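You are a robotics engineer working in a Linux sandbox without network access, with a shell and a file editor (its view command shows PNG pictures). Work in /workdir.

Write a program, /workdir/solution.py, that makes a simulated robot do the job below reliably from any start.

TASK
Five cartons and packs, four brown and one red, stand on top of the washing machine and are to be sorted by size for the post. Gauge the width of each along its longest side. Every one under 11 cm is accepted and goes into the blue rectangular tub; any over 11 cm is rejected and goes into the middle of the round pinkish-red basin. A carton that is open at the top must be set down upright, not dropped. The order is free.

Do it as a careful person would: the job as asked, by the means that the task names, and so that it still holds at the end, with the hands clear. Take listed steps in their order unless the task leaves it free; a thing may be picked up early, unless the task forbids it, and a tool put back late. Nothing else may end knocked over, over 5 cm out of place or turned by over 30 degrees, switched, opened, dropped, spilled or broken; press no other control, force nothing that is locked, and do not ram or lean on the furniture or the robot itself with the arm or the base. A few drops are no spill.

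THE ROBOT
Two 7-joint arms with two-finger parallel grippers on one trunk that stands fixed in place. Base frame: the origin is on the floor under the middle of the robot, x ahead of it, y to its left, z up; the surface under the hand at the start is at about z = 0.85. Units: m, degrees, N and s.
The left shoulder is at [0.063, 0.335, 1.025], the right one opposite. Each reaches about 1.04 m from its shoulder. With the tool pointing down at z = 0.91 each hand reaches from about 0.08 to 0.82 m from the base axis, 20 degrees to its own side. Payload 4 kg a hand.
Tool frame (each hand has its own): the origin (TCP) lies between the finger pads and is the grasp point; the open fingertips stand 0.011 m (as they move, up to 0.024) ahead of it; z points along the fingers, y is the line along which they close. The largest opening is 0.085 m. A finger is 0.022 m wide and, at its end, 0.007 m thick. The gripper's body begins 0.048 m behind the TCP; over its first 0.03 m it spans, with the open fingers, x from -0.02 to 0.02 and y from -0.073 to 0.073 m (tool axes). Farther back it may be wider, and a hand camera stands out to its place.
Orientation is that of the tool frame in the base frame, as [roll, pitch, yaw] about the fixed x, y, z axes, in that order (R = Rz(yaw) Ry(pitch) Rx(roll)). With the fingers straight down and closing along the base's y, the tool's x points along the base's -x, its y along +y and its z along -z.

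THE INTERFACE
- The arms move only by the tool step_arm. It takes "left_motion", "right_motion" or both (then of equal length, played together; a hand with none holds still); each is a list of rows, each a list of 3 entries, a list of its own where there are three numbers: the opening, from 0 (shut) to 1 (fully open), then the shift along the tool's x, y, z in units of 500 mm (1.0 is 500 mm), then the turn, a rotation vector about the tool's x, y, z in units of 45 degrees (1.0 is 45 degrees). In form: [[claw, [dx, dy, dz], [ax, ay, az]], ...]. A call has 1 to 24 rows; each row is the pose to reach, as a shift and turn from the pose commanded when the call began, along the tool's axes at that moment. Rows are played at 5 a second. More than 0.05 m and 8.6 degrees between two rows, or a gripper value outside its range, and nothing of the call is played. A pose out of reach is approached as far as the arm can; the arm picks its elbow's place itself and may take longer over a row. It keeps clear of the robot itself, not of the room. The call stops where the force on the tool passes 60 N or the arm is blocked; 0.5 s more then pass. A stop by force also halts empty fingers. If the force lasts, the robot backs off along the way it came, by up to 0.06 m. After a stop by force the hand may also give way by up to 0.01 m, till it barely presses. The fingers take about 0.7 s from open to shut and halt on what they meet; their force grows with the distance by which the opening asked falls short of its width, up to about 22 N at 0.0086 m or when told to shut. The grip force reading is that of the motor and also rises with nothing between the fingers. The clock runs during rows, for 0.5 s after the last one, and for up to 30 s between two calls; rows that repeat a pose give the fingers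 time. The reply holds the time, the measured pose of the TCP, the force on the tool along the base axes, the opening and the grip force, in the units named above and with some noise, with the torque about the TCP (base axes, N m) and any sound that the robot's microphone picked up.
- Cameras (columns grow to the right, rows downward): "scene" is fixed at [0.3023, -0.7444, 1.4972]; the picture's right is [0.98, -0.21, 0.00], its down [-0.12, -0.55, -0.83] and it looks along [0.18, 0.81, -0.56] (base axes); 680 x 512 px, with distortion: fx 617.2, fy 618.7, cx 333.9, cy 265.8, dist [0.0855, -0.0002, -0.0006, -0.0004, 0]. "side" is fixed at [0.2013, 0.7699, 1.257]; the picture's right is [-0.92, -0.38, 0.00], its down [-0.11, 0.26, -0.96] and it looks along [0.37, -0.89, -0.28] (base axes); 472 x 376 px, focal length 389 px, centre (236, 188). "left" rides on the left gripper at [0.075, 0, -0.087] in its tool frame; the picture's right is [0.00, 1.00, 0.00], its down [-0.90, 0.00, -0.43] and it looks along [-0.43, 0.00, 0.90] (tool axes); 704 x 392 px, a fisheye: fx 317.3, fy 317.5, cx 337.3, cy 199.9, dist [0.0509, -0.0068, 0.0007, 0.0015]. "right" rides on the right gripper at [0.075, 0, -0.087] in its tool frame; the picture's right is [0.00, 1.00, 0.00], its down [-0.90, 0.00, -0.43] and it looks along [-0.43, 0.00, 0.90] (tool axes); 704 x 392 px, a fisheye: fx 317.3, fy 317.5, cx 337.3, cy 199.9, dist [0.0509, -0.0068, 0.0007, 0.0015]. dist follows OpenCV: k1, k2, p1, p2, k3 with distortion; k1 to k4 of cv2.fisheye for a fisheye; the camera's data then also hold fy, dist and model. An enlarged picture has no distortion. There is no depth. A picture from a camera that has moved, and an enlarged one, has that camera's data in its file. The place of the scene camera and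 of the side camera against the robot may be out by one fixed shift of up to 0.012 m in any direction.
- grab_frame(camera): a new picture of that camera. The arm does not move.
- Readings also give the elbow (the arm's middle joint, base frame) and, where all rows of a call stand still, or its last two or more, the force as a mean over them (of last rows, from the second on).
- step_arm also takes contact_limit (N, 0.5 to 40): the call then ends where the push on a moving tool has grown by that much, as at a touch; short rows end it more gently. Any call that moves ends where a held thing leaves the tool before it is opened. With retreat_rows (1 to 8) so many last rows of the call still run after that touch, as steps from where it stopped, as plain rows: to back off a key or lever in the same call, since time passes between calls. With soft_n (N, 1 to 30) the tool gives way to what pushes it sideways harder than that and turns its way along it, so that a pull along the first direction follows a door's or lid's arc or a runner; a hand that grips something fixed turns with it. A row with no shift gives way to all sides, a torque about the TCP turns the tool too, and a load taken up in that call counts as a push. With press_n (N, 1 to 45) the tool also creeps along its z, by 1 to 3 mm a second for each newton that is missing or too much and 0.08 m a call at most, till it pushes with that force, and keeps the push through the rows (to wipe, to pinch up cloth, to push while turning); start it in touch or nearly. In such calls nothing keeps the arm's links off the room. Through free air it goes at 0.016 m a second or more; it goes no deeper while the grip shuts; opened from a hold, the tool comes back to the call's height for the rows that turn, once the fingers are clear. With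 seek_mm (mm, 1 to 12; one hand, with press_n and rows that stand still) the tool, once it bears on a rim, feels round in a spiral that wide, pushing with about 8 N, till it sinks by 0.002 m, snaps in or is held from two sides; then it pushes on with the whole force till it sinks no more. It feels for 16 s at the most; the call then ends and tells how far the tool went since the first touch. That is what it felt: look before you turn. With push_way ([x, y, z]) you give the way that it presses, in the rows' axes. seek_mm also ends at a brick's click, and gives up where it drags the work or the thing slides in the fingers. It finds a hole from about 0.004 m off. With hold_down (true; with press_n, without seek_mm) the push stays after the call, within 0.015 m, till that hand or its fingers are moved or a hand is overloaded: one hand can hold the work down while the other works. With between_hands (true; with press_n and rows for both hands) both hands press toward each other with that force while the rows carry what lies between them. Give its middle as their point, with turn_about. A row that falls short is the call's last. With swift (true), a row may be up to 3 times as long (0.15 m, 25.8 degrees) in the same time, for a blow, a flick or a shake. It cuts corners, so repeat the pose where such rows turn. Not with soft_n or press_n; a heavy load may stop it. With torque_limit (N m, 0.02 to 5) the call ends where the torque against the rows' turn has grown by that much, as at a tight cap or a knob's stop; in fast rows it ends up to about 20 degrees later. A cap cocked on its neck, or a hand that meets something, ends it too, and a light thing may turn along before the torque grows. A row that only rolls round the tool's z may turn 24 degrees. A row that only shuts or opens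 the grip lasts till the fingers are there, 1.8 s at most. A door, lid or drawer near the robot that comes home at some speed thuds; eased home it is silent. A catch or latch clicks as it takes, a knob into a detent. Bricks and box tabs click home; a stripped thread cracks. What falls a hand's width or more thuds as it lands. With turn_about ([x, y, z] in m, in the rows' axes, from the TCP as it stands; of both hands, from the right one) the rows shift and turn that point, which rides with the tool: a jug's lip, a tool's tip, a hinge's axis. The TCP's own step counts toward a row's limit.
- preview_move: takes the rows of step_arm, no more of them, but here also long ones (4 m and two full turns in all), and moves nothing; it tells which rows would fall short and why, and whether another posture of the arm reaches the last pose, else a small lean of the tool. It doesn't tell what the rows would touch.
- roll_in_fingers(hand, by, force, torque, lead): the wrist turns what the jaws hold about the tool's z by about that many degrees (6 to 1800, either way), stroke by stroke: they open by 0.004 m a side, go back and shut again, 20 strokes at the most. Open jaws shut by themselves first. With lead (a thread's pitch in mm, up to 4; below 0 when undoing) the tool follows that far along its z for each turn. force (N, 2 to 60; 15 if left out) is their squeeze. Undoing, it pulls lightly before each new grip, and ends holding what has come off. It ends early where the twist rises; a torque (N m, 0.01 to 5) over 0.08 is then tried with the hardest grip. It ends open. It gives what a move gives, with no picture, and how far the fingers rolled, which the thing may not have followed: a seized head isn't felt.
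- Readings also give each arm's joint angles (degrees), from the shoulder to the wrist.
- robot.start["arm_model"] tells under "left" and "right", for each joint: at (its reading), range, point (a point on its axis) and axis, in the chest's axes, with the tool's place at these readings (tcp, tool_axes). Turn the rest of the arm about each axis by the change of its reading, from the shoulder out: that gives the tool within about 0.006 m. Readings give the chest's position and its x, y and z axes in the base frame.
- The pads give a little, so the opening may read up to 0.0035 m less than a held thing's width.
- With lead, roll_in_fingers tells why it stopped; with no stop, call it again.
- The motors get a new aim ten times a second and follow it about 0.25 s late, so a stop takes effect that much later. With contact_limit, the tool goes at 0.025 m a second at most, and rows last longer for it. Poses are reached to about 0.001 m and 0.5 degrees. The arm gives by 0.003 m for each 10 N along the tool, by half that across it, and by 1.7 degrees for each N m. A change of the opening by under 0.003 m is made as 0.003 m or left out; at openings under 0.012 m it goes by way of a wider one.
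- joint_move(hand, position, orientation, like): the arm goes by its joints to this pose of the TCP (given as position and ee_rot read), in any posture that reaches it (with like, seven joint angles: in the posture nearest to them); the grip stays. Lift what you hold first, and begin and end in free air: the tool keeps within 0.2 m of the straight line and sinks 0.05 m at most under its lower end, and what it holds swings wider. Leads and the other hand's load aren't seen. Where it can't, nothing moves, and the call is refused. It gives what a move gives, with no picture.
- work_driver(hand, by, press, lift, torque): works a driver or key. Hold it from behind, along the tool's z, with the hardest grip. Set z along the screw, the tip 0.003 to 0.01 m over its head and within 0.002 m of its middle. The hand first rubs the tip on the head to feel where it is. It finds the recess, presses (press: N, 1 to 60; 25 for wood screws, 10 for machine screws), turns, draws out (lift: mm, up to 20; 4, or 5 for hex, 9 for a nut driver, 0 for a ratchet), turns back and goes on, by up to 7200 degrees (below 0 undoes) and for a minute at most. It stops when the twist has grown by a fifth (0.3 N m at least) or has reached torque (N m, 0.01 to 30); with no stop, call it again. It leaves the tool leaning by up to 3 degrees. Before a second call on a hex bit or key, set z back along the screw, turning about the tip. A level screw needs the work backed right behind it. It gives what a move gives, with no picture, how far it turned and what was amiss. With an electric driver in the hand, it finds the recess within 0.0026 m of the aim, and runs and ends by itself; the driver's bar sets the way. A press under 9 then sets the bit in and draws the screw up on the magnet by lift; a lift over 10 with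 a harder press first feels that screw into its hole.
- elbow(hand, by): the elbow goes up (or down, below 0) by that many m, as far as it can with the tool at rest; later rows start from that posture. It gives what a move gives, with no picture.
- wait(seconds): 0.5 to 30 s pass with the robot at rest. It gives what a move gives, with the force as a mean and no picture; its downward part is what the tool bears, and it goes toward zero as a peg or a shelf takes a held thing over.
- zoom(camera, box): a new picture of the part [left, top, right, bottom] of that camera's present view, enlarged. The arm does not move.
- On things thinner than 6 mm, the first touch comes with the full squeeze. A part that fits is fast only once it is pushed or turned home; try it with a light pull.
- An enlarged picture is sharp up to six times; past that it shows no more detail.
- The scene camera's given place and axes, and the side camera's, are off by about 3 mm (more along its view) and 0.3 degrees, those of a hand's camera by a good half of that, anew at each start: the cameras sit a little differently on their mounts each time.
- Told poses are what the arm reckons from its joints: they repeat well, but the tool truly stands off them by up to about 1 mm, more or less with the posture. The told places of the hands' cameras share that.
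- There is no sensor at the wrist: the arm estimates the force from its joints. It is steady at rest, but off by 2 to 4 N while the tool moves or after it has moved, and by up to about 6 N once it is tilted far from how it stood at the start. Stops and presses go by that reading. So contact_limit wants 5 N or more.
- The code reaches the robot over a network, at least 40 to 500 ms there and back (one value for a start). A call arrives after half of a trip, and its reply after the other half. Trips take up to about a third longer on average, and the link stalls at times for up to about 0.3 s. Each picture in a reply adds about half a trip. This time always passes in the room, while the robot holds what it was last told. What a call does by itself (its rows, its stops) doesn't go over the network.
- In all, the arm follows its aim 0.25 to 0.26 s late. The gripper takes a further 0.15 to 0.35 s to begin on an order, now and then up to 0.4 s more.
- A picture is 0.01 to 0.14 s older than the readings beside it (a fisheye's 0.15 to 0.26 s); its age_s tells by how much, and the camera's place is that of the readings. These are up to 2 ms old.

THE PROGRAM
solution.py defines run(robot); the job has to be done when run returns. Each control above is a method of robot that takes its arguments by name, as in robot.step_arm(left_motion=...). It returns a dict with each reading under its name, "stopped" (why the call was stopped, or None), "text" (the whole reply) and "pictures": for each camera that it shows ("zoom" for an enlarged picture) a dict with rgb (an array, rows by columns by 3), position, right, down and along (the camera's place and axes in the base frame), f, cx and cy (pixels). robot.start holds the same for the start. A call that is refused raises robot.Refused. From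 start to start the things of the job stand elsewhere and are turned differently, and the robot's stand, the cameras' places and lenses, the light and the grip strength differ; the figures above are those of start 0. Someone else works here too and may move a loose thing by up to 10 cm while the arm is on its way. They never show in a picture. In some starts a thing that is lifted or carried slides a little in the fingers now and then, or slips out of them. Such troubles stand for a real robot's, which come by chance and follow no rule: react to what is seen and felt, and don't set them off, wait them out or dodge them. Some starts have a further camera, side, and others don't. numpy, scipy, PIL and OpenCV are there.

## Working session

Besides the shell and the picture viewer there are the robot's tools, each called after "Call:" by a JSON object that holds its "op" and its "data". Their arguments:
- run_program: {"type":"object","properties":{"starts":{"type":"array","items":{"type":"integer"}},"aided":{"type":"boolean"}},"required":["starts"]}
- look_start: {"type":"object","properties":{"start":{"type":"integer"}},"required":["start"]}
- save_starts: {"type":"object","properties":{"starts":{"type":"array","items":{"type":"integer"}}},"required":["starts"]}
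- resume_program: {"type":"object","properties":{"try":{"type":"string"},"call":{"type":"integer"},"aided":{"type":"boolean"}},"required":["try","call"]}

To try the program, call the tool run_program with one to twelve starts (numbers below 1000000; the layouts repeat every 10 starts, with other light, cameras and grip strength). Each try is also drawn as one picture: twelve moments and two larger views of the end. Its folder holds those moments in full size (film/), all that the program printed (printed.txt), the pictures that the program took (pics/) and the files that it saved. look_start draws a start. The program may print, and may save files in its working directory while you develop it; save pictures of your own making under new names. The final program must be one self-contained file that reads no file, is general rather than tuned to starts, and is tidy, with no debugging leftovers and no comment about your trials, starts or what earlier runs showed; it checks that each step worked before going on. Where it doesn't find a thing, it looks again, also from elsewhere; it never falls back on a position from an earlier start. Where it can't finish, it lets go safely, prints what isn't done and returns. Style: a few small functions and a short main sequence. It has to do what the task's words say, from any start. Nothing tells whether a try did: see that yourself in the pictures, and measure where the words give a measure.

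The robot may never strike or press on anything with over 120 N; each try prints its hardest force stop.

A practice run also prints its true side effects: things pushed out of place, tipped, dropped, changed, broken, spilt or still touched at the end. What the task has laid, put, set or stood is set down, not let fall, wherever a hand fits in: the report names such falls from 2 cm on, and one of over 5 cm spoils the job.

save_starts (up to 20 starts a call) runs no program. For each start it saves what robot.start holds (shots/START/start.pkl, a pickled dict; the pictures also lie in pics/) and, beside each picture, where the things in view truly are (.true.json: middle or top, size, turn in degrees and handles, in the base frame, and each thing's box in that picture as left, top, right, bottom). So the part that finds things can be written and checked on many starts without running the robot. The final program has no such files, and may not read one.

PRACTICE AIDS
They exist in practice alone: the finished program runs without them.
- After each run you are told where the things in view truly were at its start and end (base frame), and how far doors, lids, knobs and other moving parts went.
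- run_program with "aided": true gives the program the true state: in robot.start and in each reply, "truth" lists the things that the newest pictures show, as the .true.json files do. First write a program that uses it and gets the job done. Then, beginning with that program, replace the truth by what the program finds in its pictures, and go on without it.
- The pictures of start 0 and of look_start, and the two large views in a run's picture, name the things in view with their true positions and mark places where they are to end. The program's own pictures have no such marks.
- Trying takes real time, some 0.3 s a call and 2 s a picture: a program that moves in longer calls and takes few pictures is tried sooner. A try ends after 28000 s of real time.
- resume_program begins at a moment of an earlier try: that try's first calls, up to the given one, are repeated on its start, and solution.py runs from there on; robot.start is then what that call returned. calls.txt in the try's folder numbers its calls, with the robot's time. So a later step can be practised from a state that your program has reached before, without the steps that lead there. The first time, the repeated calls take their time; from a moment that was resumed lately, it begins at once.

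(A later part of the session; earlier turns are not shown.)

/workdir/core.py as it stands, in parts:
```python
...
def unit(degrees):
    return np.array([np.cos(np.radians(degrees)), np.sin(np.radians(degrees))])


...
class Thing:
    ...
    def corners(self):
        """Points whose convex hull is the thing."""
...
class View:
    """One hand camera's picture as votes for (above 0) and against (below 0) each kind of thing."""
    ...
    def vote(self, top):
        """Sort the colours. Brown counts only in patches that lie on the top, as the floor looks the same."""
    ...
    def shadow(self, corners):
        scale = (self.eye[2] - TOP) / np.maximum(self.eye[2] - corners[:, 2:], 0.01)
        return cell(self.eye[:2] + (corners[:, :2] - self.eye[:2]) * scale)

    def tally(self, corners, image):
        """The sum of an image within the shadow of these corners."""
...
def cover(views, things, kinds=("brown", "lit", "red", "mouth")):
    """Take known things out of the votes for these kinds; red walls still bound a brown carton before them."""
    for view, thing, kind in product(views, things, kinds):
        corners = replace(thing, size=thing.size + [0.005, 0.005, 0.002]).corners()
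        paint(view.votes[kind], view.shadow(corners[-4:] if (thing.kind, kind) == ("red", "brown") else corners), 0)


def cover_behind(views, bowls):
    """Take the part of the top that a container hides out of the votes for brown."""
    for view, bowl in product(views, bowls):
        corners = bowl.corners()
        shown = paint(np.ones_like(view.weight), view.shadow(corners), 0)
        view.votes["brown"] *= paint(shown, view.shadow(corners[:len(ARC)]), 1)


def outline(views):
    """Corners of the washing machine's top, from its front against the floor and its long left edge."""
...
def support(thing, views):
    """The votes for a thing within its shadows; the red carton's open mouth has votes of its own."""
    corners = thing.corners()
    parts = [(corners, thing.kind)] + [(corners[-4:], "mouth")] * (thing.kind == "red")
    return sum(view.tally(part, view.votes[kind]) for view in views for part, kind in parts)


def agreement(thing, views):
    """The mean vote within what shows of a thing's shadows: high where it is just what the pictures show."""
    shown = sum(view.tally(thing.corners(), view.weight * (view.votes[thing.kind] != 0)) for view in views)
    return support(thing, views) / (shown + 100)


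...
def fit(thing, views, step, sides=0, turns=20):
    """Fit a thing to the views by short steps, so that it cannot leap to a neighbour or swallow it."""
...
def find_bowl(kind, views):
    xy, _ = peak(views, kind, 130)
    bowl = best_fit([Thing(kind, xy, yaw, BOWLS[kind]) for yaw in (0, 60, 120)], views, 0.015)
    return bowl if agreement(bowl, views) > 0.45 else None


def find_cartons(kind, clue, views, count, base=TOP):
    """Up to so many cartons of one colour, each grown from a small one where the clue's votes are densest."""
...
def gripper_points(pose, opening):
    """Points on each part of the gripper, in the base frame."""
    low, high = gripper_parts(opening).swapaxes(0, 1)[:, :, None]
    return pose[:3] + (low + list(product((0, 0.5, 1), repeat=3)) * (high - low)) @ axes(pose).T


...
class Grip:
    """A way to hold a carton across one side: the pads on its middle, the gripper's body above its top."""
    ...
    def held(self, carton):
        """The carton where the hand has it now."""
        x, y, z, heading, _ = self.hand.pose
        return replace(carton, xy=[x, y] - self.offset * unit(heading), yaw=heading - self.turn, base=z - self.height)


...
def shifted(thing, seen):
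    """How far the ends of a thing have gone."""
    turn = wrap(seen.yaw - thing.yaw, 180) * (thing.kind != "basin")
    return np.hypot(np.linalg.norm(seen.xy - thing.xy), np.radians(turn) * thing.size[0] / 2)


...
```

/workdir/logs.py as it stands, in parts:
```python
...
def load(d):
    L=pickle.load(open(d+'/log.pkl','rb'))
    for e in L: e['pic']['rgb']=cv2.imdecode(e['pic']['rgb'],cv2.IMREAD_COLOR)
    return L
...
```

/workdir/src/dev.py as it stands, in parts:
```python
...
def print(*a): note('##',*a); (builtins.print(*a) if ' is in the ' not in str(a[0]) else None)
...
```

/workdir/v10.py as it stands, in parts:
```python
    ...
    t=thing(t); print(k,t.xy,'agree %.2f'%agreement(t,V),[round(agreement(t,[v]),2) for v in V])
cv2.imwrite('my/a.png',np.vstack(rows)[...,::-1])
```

```bash
cd /workdir; ls runs/028_start9052/pics | grep png | head -24; sed -n 1,62p runs/028_start9052/calls.txt | tr '\n' ';'; echo; cat runs/028_start9052/pics/$(ls runs/028_start9052/pics | grep json | head -1)
```

```text
000_left.png
000_right.png
000_scene.png
000_side.png
004_left.png
005_right.png
007_left.png
008_right.png
013_right.png
016_right.png
020_right.png
030_right.png
043_left.png
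044_right.png
047_left.png
048_right.png
054_left.png
056_left.png
062_left.png
072_left.png
078_left.png
082_left.png
083_right.png
085_left.png
1 5.0 s step_arm;2 10.1 s step_arm;3 10.6 s grab_frame;4 11.5 s grab_frame;5 14.3 s step_arm;6 14.7 s grab_frame;7 15.5 s grab_frame;8 21.4 s step_arm;9 25.4 s step_arm;10 25.9 s grab_frame;11 29.5 s step_arm;12 30.1 s grab_frame;13 32.6 s step_arm;14 38.0 s step_arm;15 38.5 s grab_frame;16 40.6 s step_arm;17 42.3 s step_arm;18 44.1 s step_arm;19 46.0 s step_arm;20 48.2 s step_arm;21 50.4 s step_arm;22 53.9 s step_arm;23 54.4 s grab_frame;24 56.3 s step_arm;25 59.7 s step_arm;26 64.7 s step_arm;27 67.8 s step_arm;28 70.1 s step_arm;29 72.4 s step_arm;30 76.2 s step_arm;31 79.5 s step_arm;32 80.0 s grab_frame;33 80.7 s grab_frame;34 83.8 s step_arm;35 84.3 s grab_frame;36 85.0 s grab_frame;37 90.8 s step_arm;38 94.4 s step_arm;39 97.6 s step_arm;40 98.0 s grab_frame;41 101.5 s step_arm;42 102.0 s grab_frame;43 104.5 s step_arm;44 107.9 s step_arm;45 111.1 s step_arm;46 111.5 s grab_frame;47 113.7 s step_arm;48 115.5 s step_arm;49 117.2 s step_arm;50 119.0 s step_arm;51 121.2 s step_arm;52 123.3 s step_arm;53 126.7 s step_arm;54 127.2 s grab_frame;55 132.8 s step_arm;56 136.5 s step_arm;57 138.6 s step_arm;58 141.1 s step_arm;59 141.6 s grab_frame;60 146.8 s step_arm;61 150.0 s step_arm;62 150.5 s grab_frame;
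{"position": [0.3418, 0.1937, 1.2468], "right": [0.001, 1.0, 0.0], "down": [0.9032, -0.0009, 0.4293], "along": [0.4293, -0.0003, -0.9032], "f": 317.3, "cx": 337.3, "cy": 199.9, "fy": 317.5, "dist": [0.0509, -0.0068, 0.0007, 0.0015], "model": "fisheye", "age_s": 0.163}
```

View /workdir/runs/028_start9052/film.png

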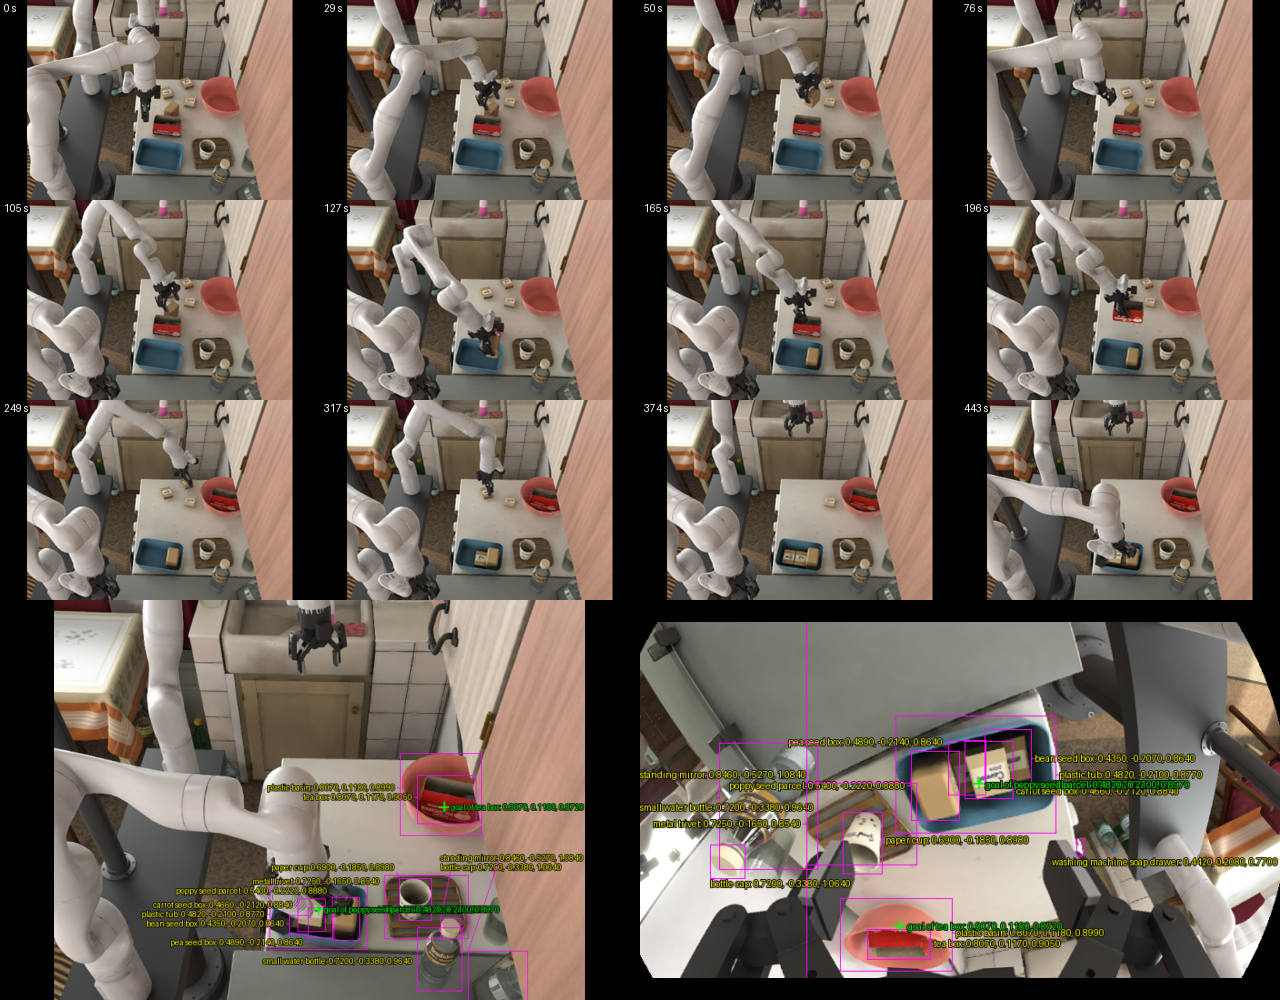

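View /workdir/runs/028_start9052/pics/030_right.png

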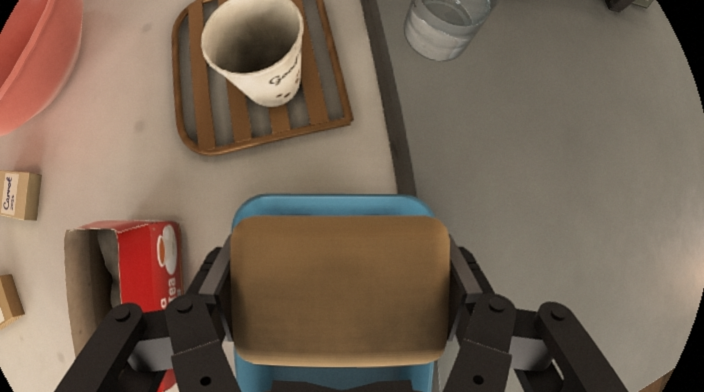

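```bash
cd /workdir; cat runs/028_start9052/pics/030_right.json; echo; cat runs/028_start9052/pics/020_right.json; echo; grep -h "look.*deliver tub\|look.*deliver basin" runs/02[0-5]_*/details.txt | sed 's/.*deliver \([a-z]*\).*shift \([0-9.]*\)\/[0-9]* agree \([-0-9.]*\)/\1 \2 \3/' | sort -k2 -n -r | head -12; echo; grep -h "look.*deliver tub\|look.*deliver basin" runs/02[0-5]_*/details.txt | sed 's/.*deliver \([a-z]*\).*shift \([0-9.]*\)\/[0-9]* agree \([-0-9.]*\)/\1 \2 \3/' | sort -k3 -n | head -8
```

```text
{"position": [0.5618, -0.2231, 1.1128], "right": [-0.1434, -0.9896, 0.0028], "down": [-0.9865, 0.1427, -0.0802], "along": [0.0789, -0.0142, -0.9968], "f": 317.3, "cx": 337.3, "cy": 199.9, "fy": 317.5, "dist": [0.0509, -0.0068, 0.0007, 0.0015], "model": "fisheye", "age_s": 0.238}
{"position": [0.5577, 0.039, 1.0125], "right": [-0.5758, -0.8176, -0.0], "down": [-0.8152, 0.5742, -0.0745], "along": [0.0609, -0.0429, -0.9972], "f": 317.3, "cx": 337.3, "cy": 199.9, "fy": 317.5, "dist": [0.0509, -0.0068, 0.0007, 0.0015], "model": "fisheye", "age_s": 0.219}
basin 10.3 0.96
basin 9.1 0.90
tub 6.6 0.98
tub 6.6 0.98
basin 6.3 0.96
tub 6.2 0.90
tub 6.0 0.86
tub 5.8 0.98
basin 5.4 0.95
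tub 5.1 0.87
tub 4.4 0.96
tub 4.1 0.90

tub 3.2 0.75
tub 1.4 0.79
tub 3.1 0.79
tub 6.0 0.86
tub 5.1 0.87
basin 9.1 0.90
tub 4.1 0.90
tub 6.2 0.90
```

```bash
cd /workdir; cat > rp.py <<'EOF'
import json,cv2,numpy as np,core
from core import *
def pic(n):
    p=json.load(open(f'runs/028_start9052/pics/{n}.json')); p={k:(np.array(v) if isinstance(v,list) else v) for k,v in p.items()}
    p['rgb']=cv2.imread(f'runs/028_start9052/pics/{n}.png')[...,::-1].copy(); return p
def pose_of(p):
    y=p['right']; z=0.9032*p['along']-0.4293*p['down']; x=np.cross(y,z)
    pos=p['position']-0.075*x+0.087*z
    h=np.degrees(np.arctan2(-y[0],y[1])); t=np.degrees(np.arctan2(unit(h)@z[:2],-z[2]))
    return np.array([*pos,h,t])
V=[]
for n in ('004_left','005_right','007_left','008_right'):
    p=pic(n); V.append(View(p,list(gripper_points(pose_of(p),0.085)[:7])))
top=outline(V); tub=find_bowl('tub',[v.vote(top) for v in V]); print(tub)
cover_behind(V,[tub]); cover(V,[tub],['lit']); red=find_cartons('red','red',V,1); cs=find_cartons('brown','lit',V,4); c=max(cs,key=lambda c:c.size[2]); print(c)
p=pic('030_right'); po=pose_of(p); print(po)
class H: pose=po
g=Grip(H,c,90,round(po[4]/10)*10,0.022); held=g.held(c); print(held)
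v=View(p,list(gripper_points(po,0.073)[:7])+[replace(held,size=held.size+0.008).corners()],top).vote(top)
s=fit(tub,[v],0.003); print(s,shifted(tub,s),agreement(s,[v]),agreement(tub,[v]), 'shown',v.tally(tub.corners(),v.weight*(v.votes['tub']!=0)),'support',support(tub,[v]),support(s,[v]))
im=cv2.cvtColor(np.clip(128+60*v.votes['tub'],0,255).astype(np.uint8),cv2.COLOR_GRAY2BGR)
for t,col in ((tub,(0,255,0)),(s,(0,0,255))): cv2.polylines(im,[cv2.convexHull(v.shadow(t.corners()).astype(np.int32))],True,col)
cv2.imwrite('my/a.png',im[200:700,100:650])
EOF
python rp.py
```

```text
Thing(kind='tub', xy=array([ 0.48054753, -0.21163348]), yaw=np.float64(-8.342123878491776), size=array([0.2  , 0.14 , 0.055]), base=0.85)
Thing(kind='brown', xy=array([0.53758806, 0.05268255]), yaw=np.float64(54.68762799514962), size=array([0.0687432 , 0.04667404, 0.06338286]), base=0.85)
[  0.54056356  -0.22033689   0.99995005 171.75482976 -30.01793531]
Thing(kind='brown', xy=array([ 0.54027228, -0.22029468]), yaw=np.float64(81.75482976260241), size=array([0.0687432 , 0.04667404, 0.06338286]), base=np.float64(0.9513517984793248))
Thing(kind='tub', xy=array([ 0.48364583, -0.21061149]), yaw=np.float64(-8.186746895540306), size=array([0.2  , 0.14 , 0.055]), base=0.85) 0.003273754526676049 0.5077813908591293 0.3525371458158846 shown 2048.4159229397774 support 757.3964174985886 1467.7725034952164
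```

View /workdir/my/a.png

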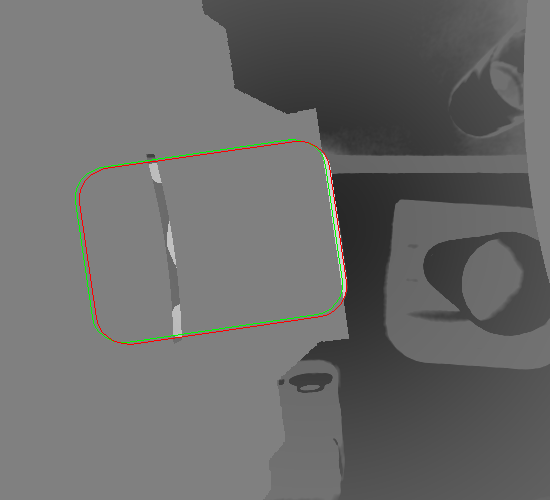

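```bash
cd /workdir; cat >> rp.py <<'EOF'
print('---')
for size in ([.073,.051,.0634],[.074,.052,.0634],[.074,.054,.0634],[.074,.056,.0634]):
    c2=replace(c,size=np.array(size)); g=Grip(H,c2,90,-30,0.022); held=g.held(c2)
    v=View(p,list(gripper_points(po,0.073)[:7])+[replace(held,size=held.size+0.008).corners()],top).vote(top)
    s=fit(tub,[v],0.003); print(size,'shift %.1f agree %.2f'%(1000*shifted(tub,s),agreement(s,[v])))
    out=[]
    for d in (0.04,0.06,0.1):
        for a in range(0,360,45):
            t=replace(tub,xy=tub.xy+d*unit(a)); s=fit(t,[v],0.003); out.append('%.0f/%.2f'%(1000*shifted(t,s),agreement(s,[v])))
    print('   moved:',*out)
EOF
python rp.py | sed -n '/---/,$p'
```

```text
---
[0.073, 0.051, 0.0634] shift 2.5 agree 0.10
   moved: 38/0.10 37/0.10 14/-0.13 111/0.18 10/-0.06 46/-0.10 24/-0.13 39/0.10 59/0.06 42/-0.14 99/0.18 98/0.18 12/-0.06 96/0.14 39/-0.13 63/-0.04 101/-0.05 98/-0.03 69/0.18 68/0.18 19/-0.06 60/0.15 79/-0.10 108/-0.05
[0.074, 0.052, 0.0634] shift 0.0 agree 0.00
   moved: 43/0.00 26/0.00 16/0.00 0/0.00 0/0.00 0/0.00 17/0.00 36/0.00 64/0.00 44/0.00 33/0.00 0/0.00 0/0.00 7/0.00 38/0.00 60/0.00 105/0.00 89/0.00 59/0.00 0/0.00 0/0.00 7/0.00 73/0.00 109/0.00
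[0.074, 0.054, 0.0634] shift 0.0 agree 0.00
   moved: 40/0.00 26/0.00 16/0.00 0/0.00 0/0.00 0/0.00 17/0.00 36/0.00 61/0.00 43/0.00 33/0.00 0/0.00 0/0.00 7/0.00 38/0.00 57/0.00 103/0.00 83/0.00 59/0.00 0/0.00 0/0.00 7/0.00 73/0.00 106/0.00
[0.074, 0.056, 0.0634] shift 0.0 agree 0.00
   moved: 38/0.00 20/0.00 14/0.00 0/0.00 0/0.00 0/0.00 17/0.00 32/0.00 59/0.00 40/0.00 33/0.00 0/0.00 0/0.00 7/0.00 38/0.00 58/0.00 95/0.00 81/0.00 59/0.00 0/0.00 0/0.00 7/0.00 73/0.00 102/0.00
```

```bash
cd /workdir; for d in runs/02[678]_*; do cmp -s solution.py $d/solution.py || echo differs $d; done; grep -n "open(\|pickle\|truth\|runs/" solution.py; python - <<'EOF'
import glob,cv2,numpy as np
T=[]
for d in sorted(glob.glob('runs/028_*')):
    im=cv2.imread(d+'/film.png')[600:1000]
    im=cv2.resize(im,(960,300),interpolation=cv2.INTER_AREA); cv2.putText(im,d[14:],(5,25),0,0.8,(0,255,255),2); T.append(im)
cv2.imwrite('my/ends2.png',np.vstack([np.hstack(T[i:i+2]) for i in range(0,10,2)]))
EOF
```

```text
(no output)
```

View /workdir/my/ends2.png

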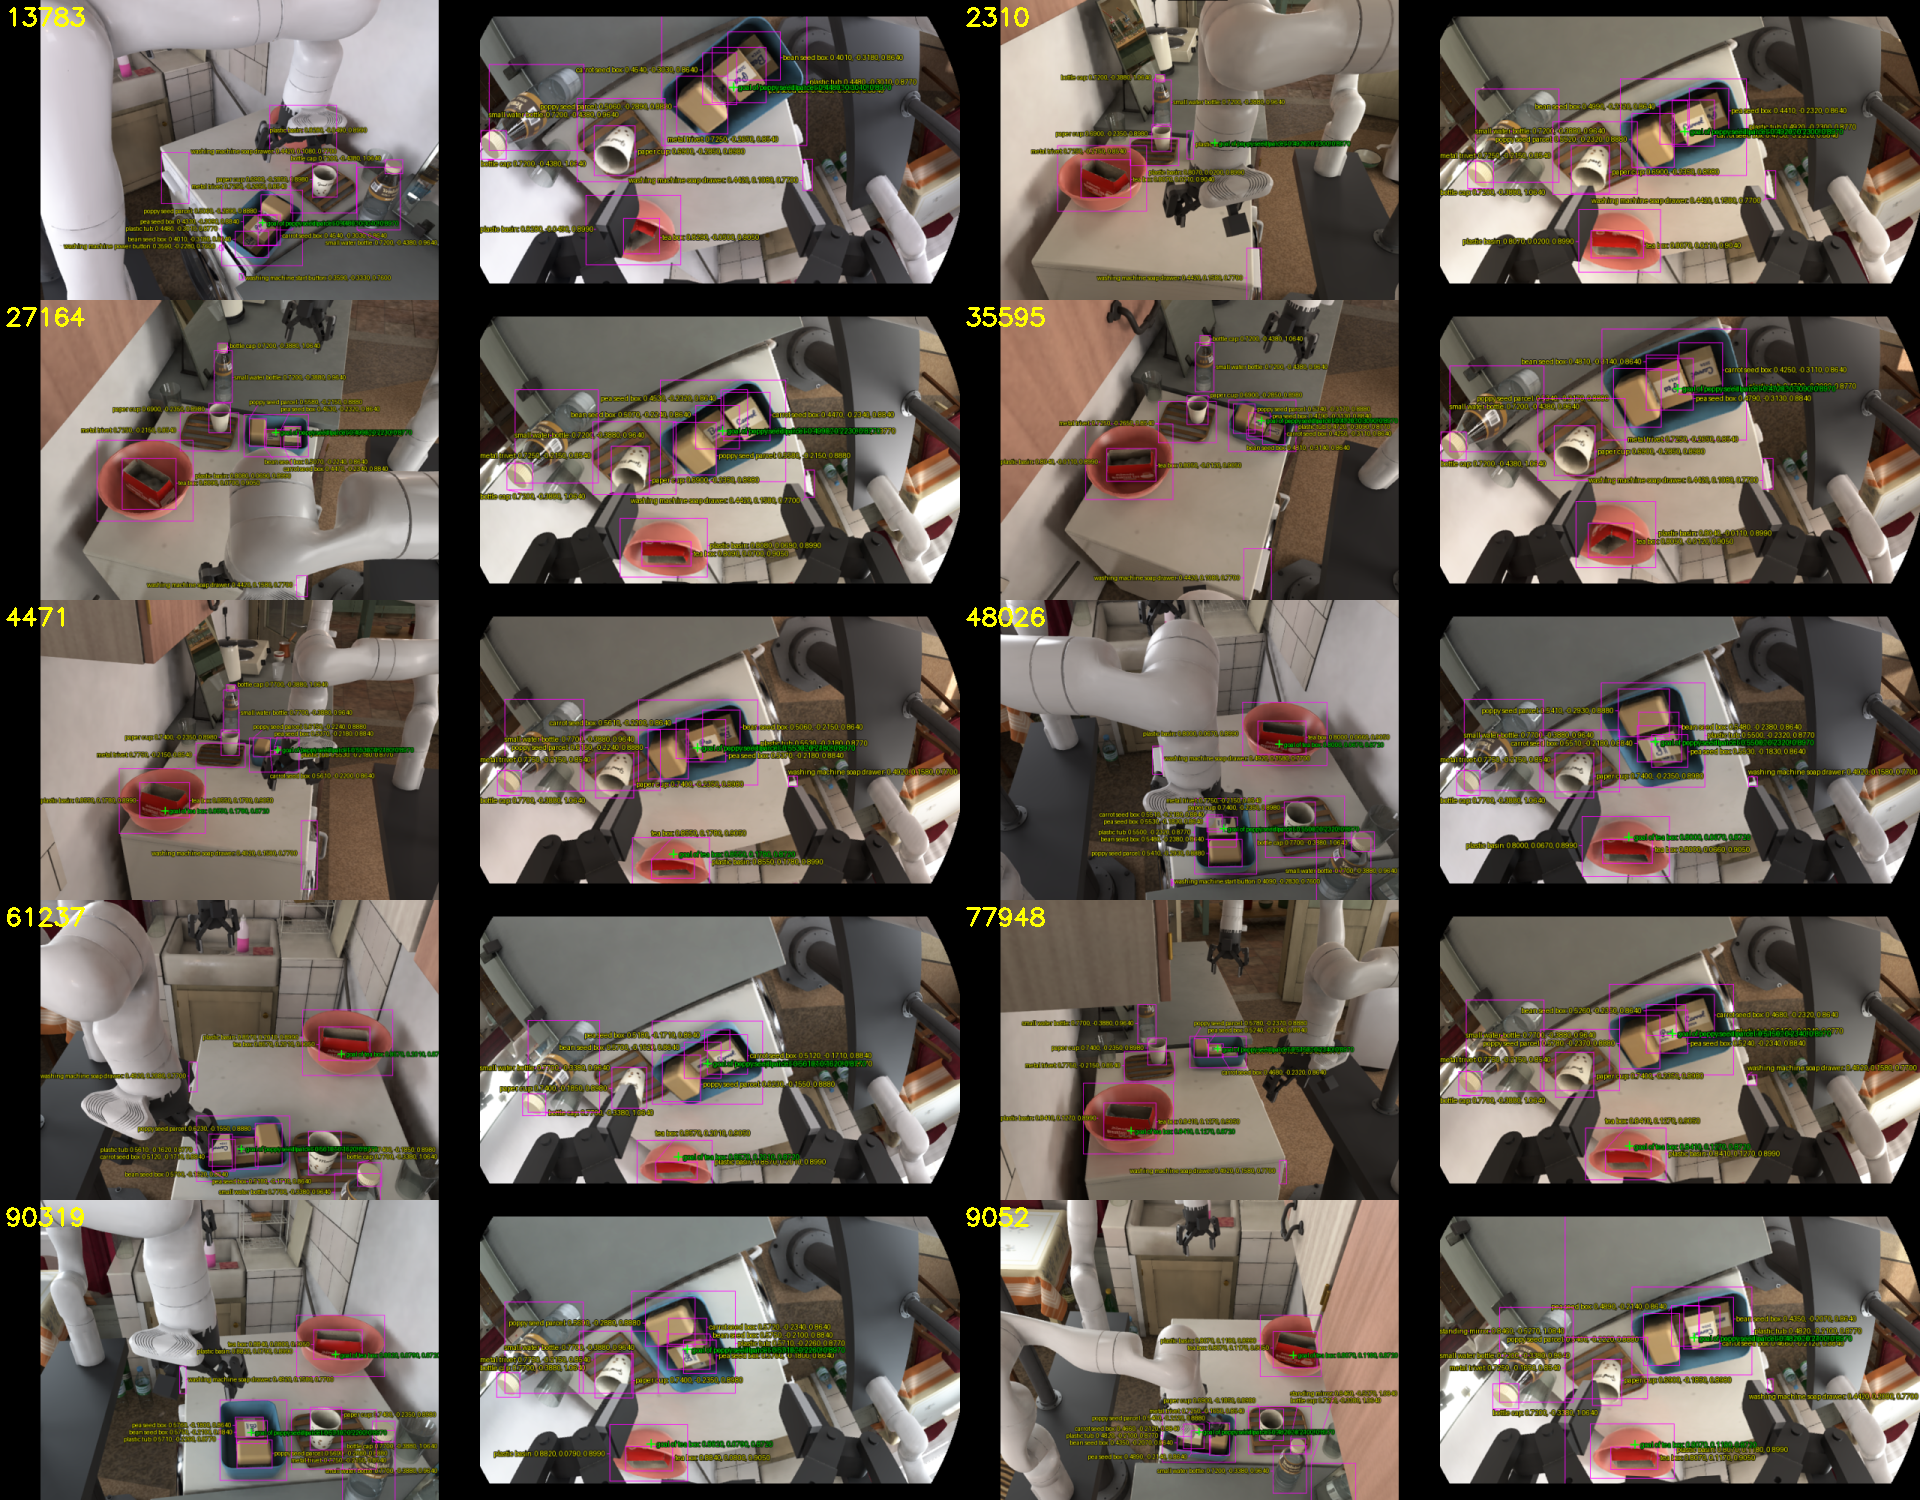

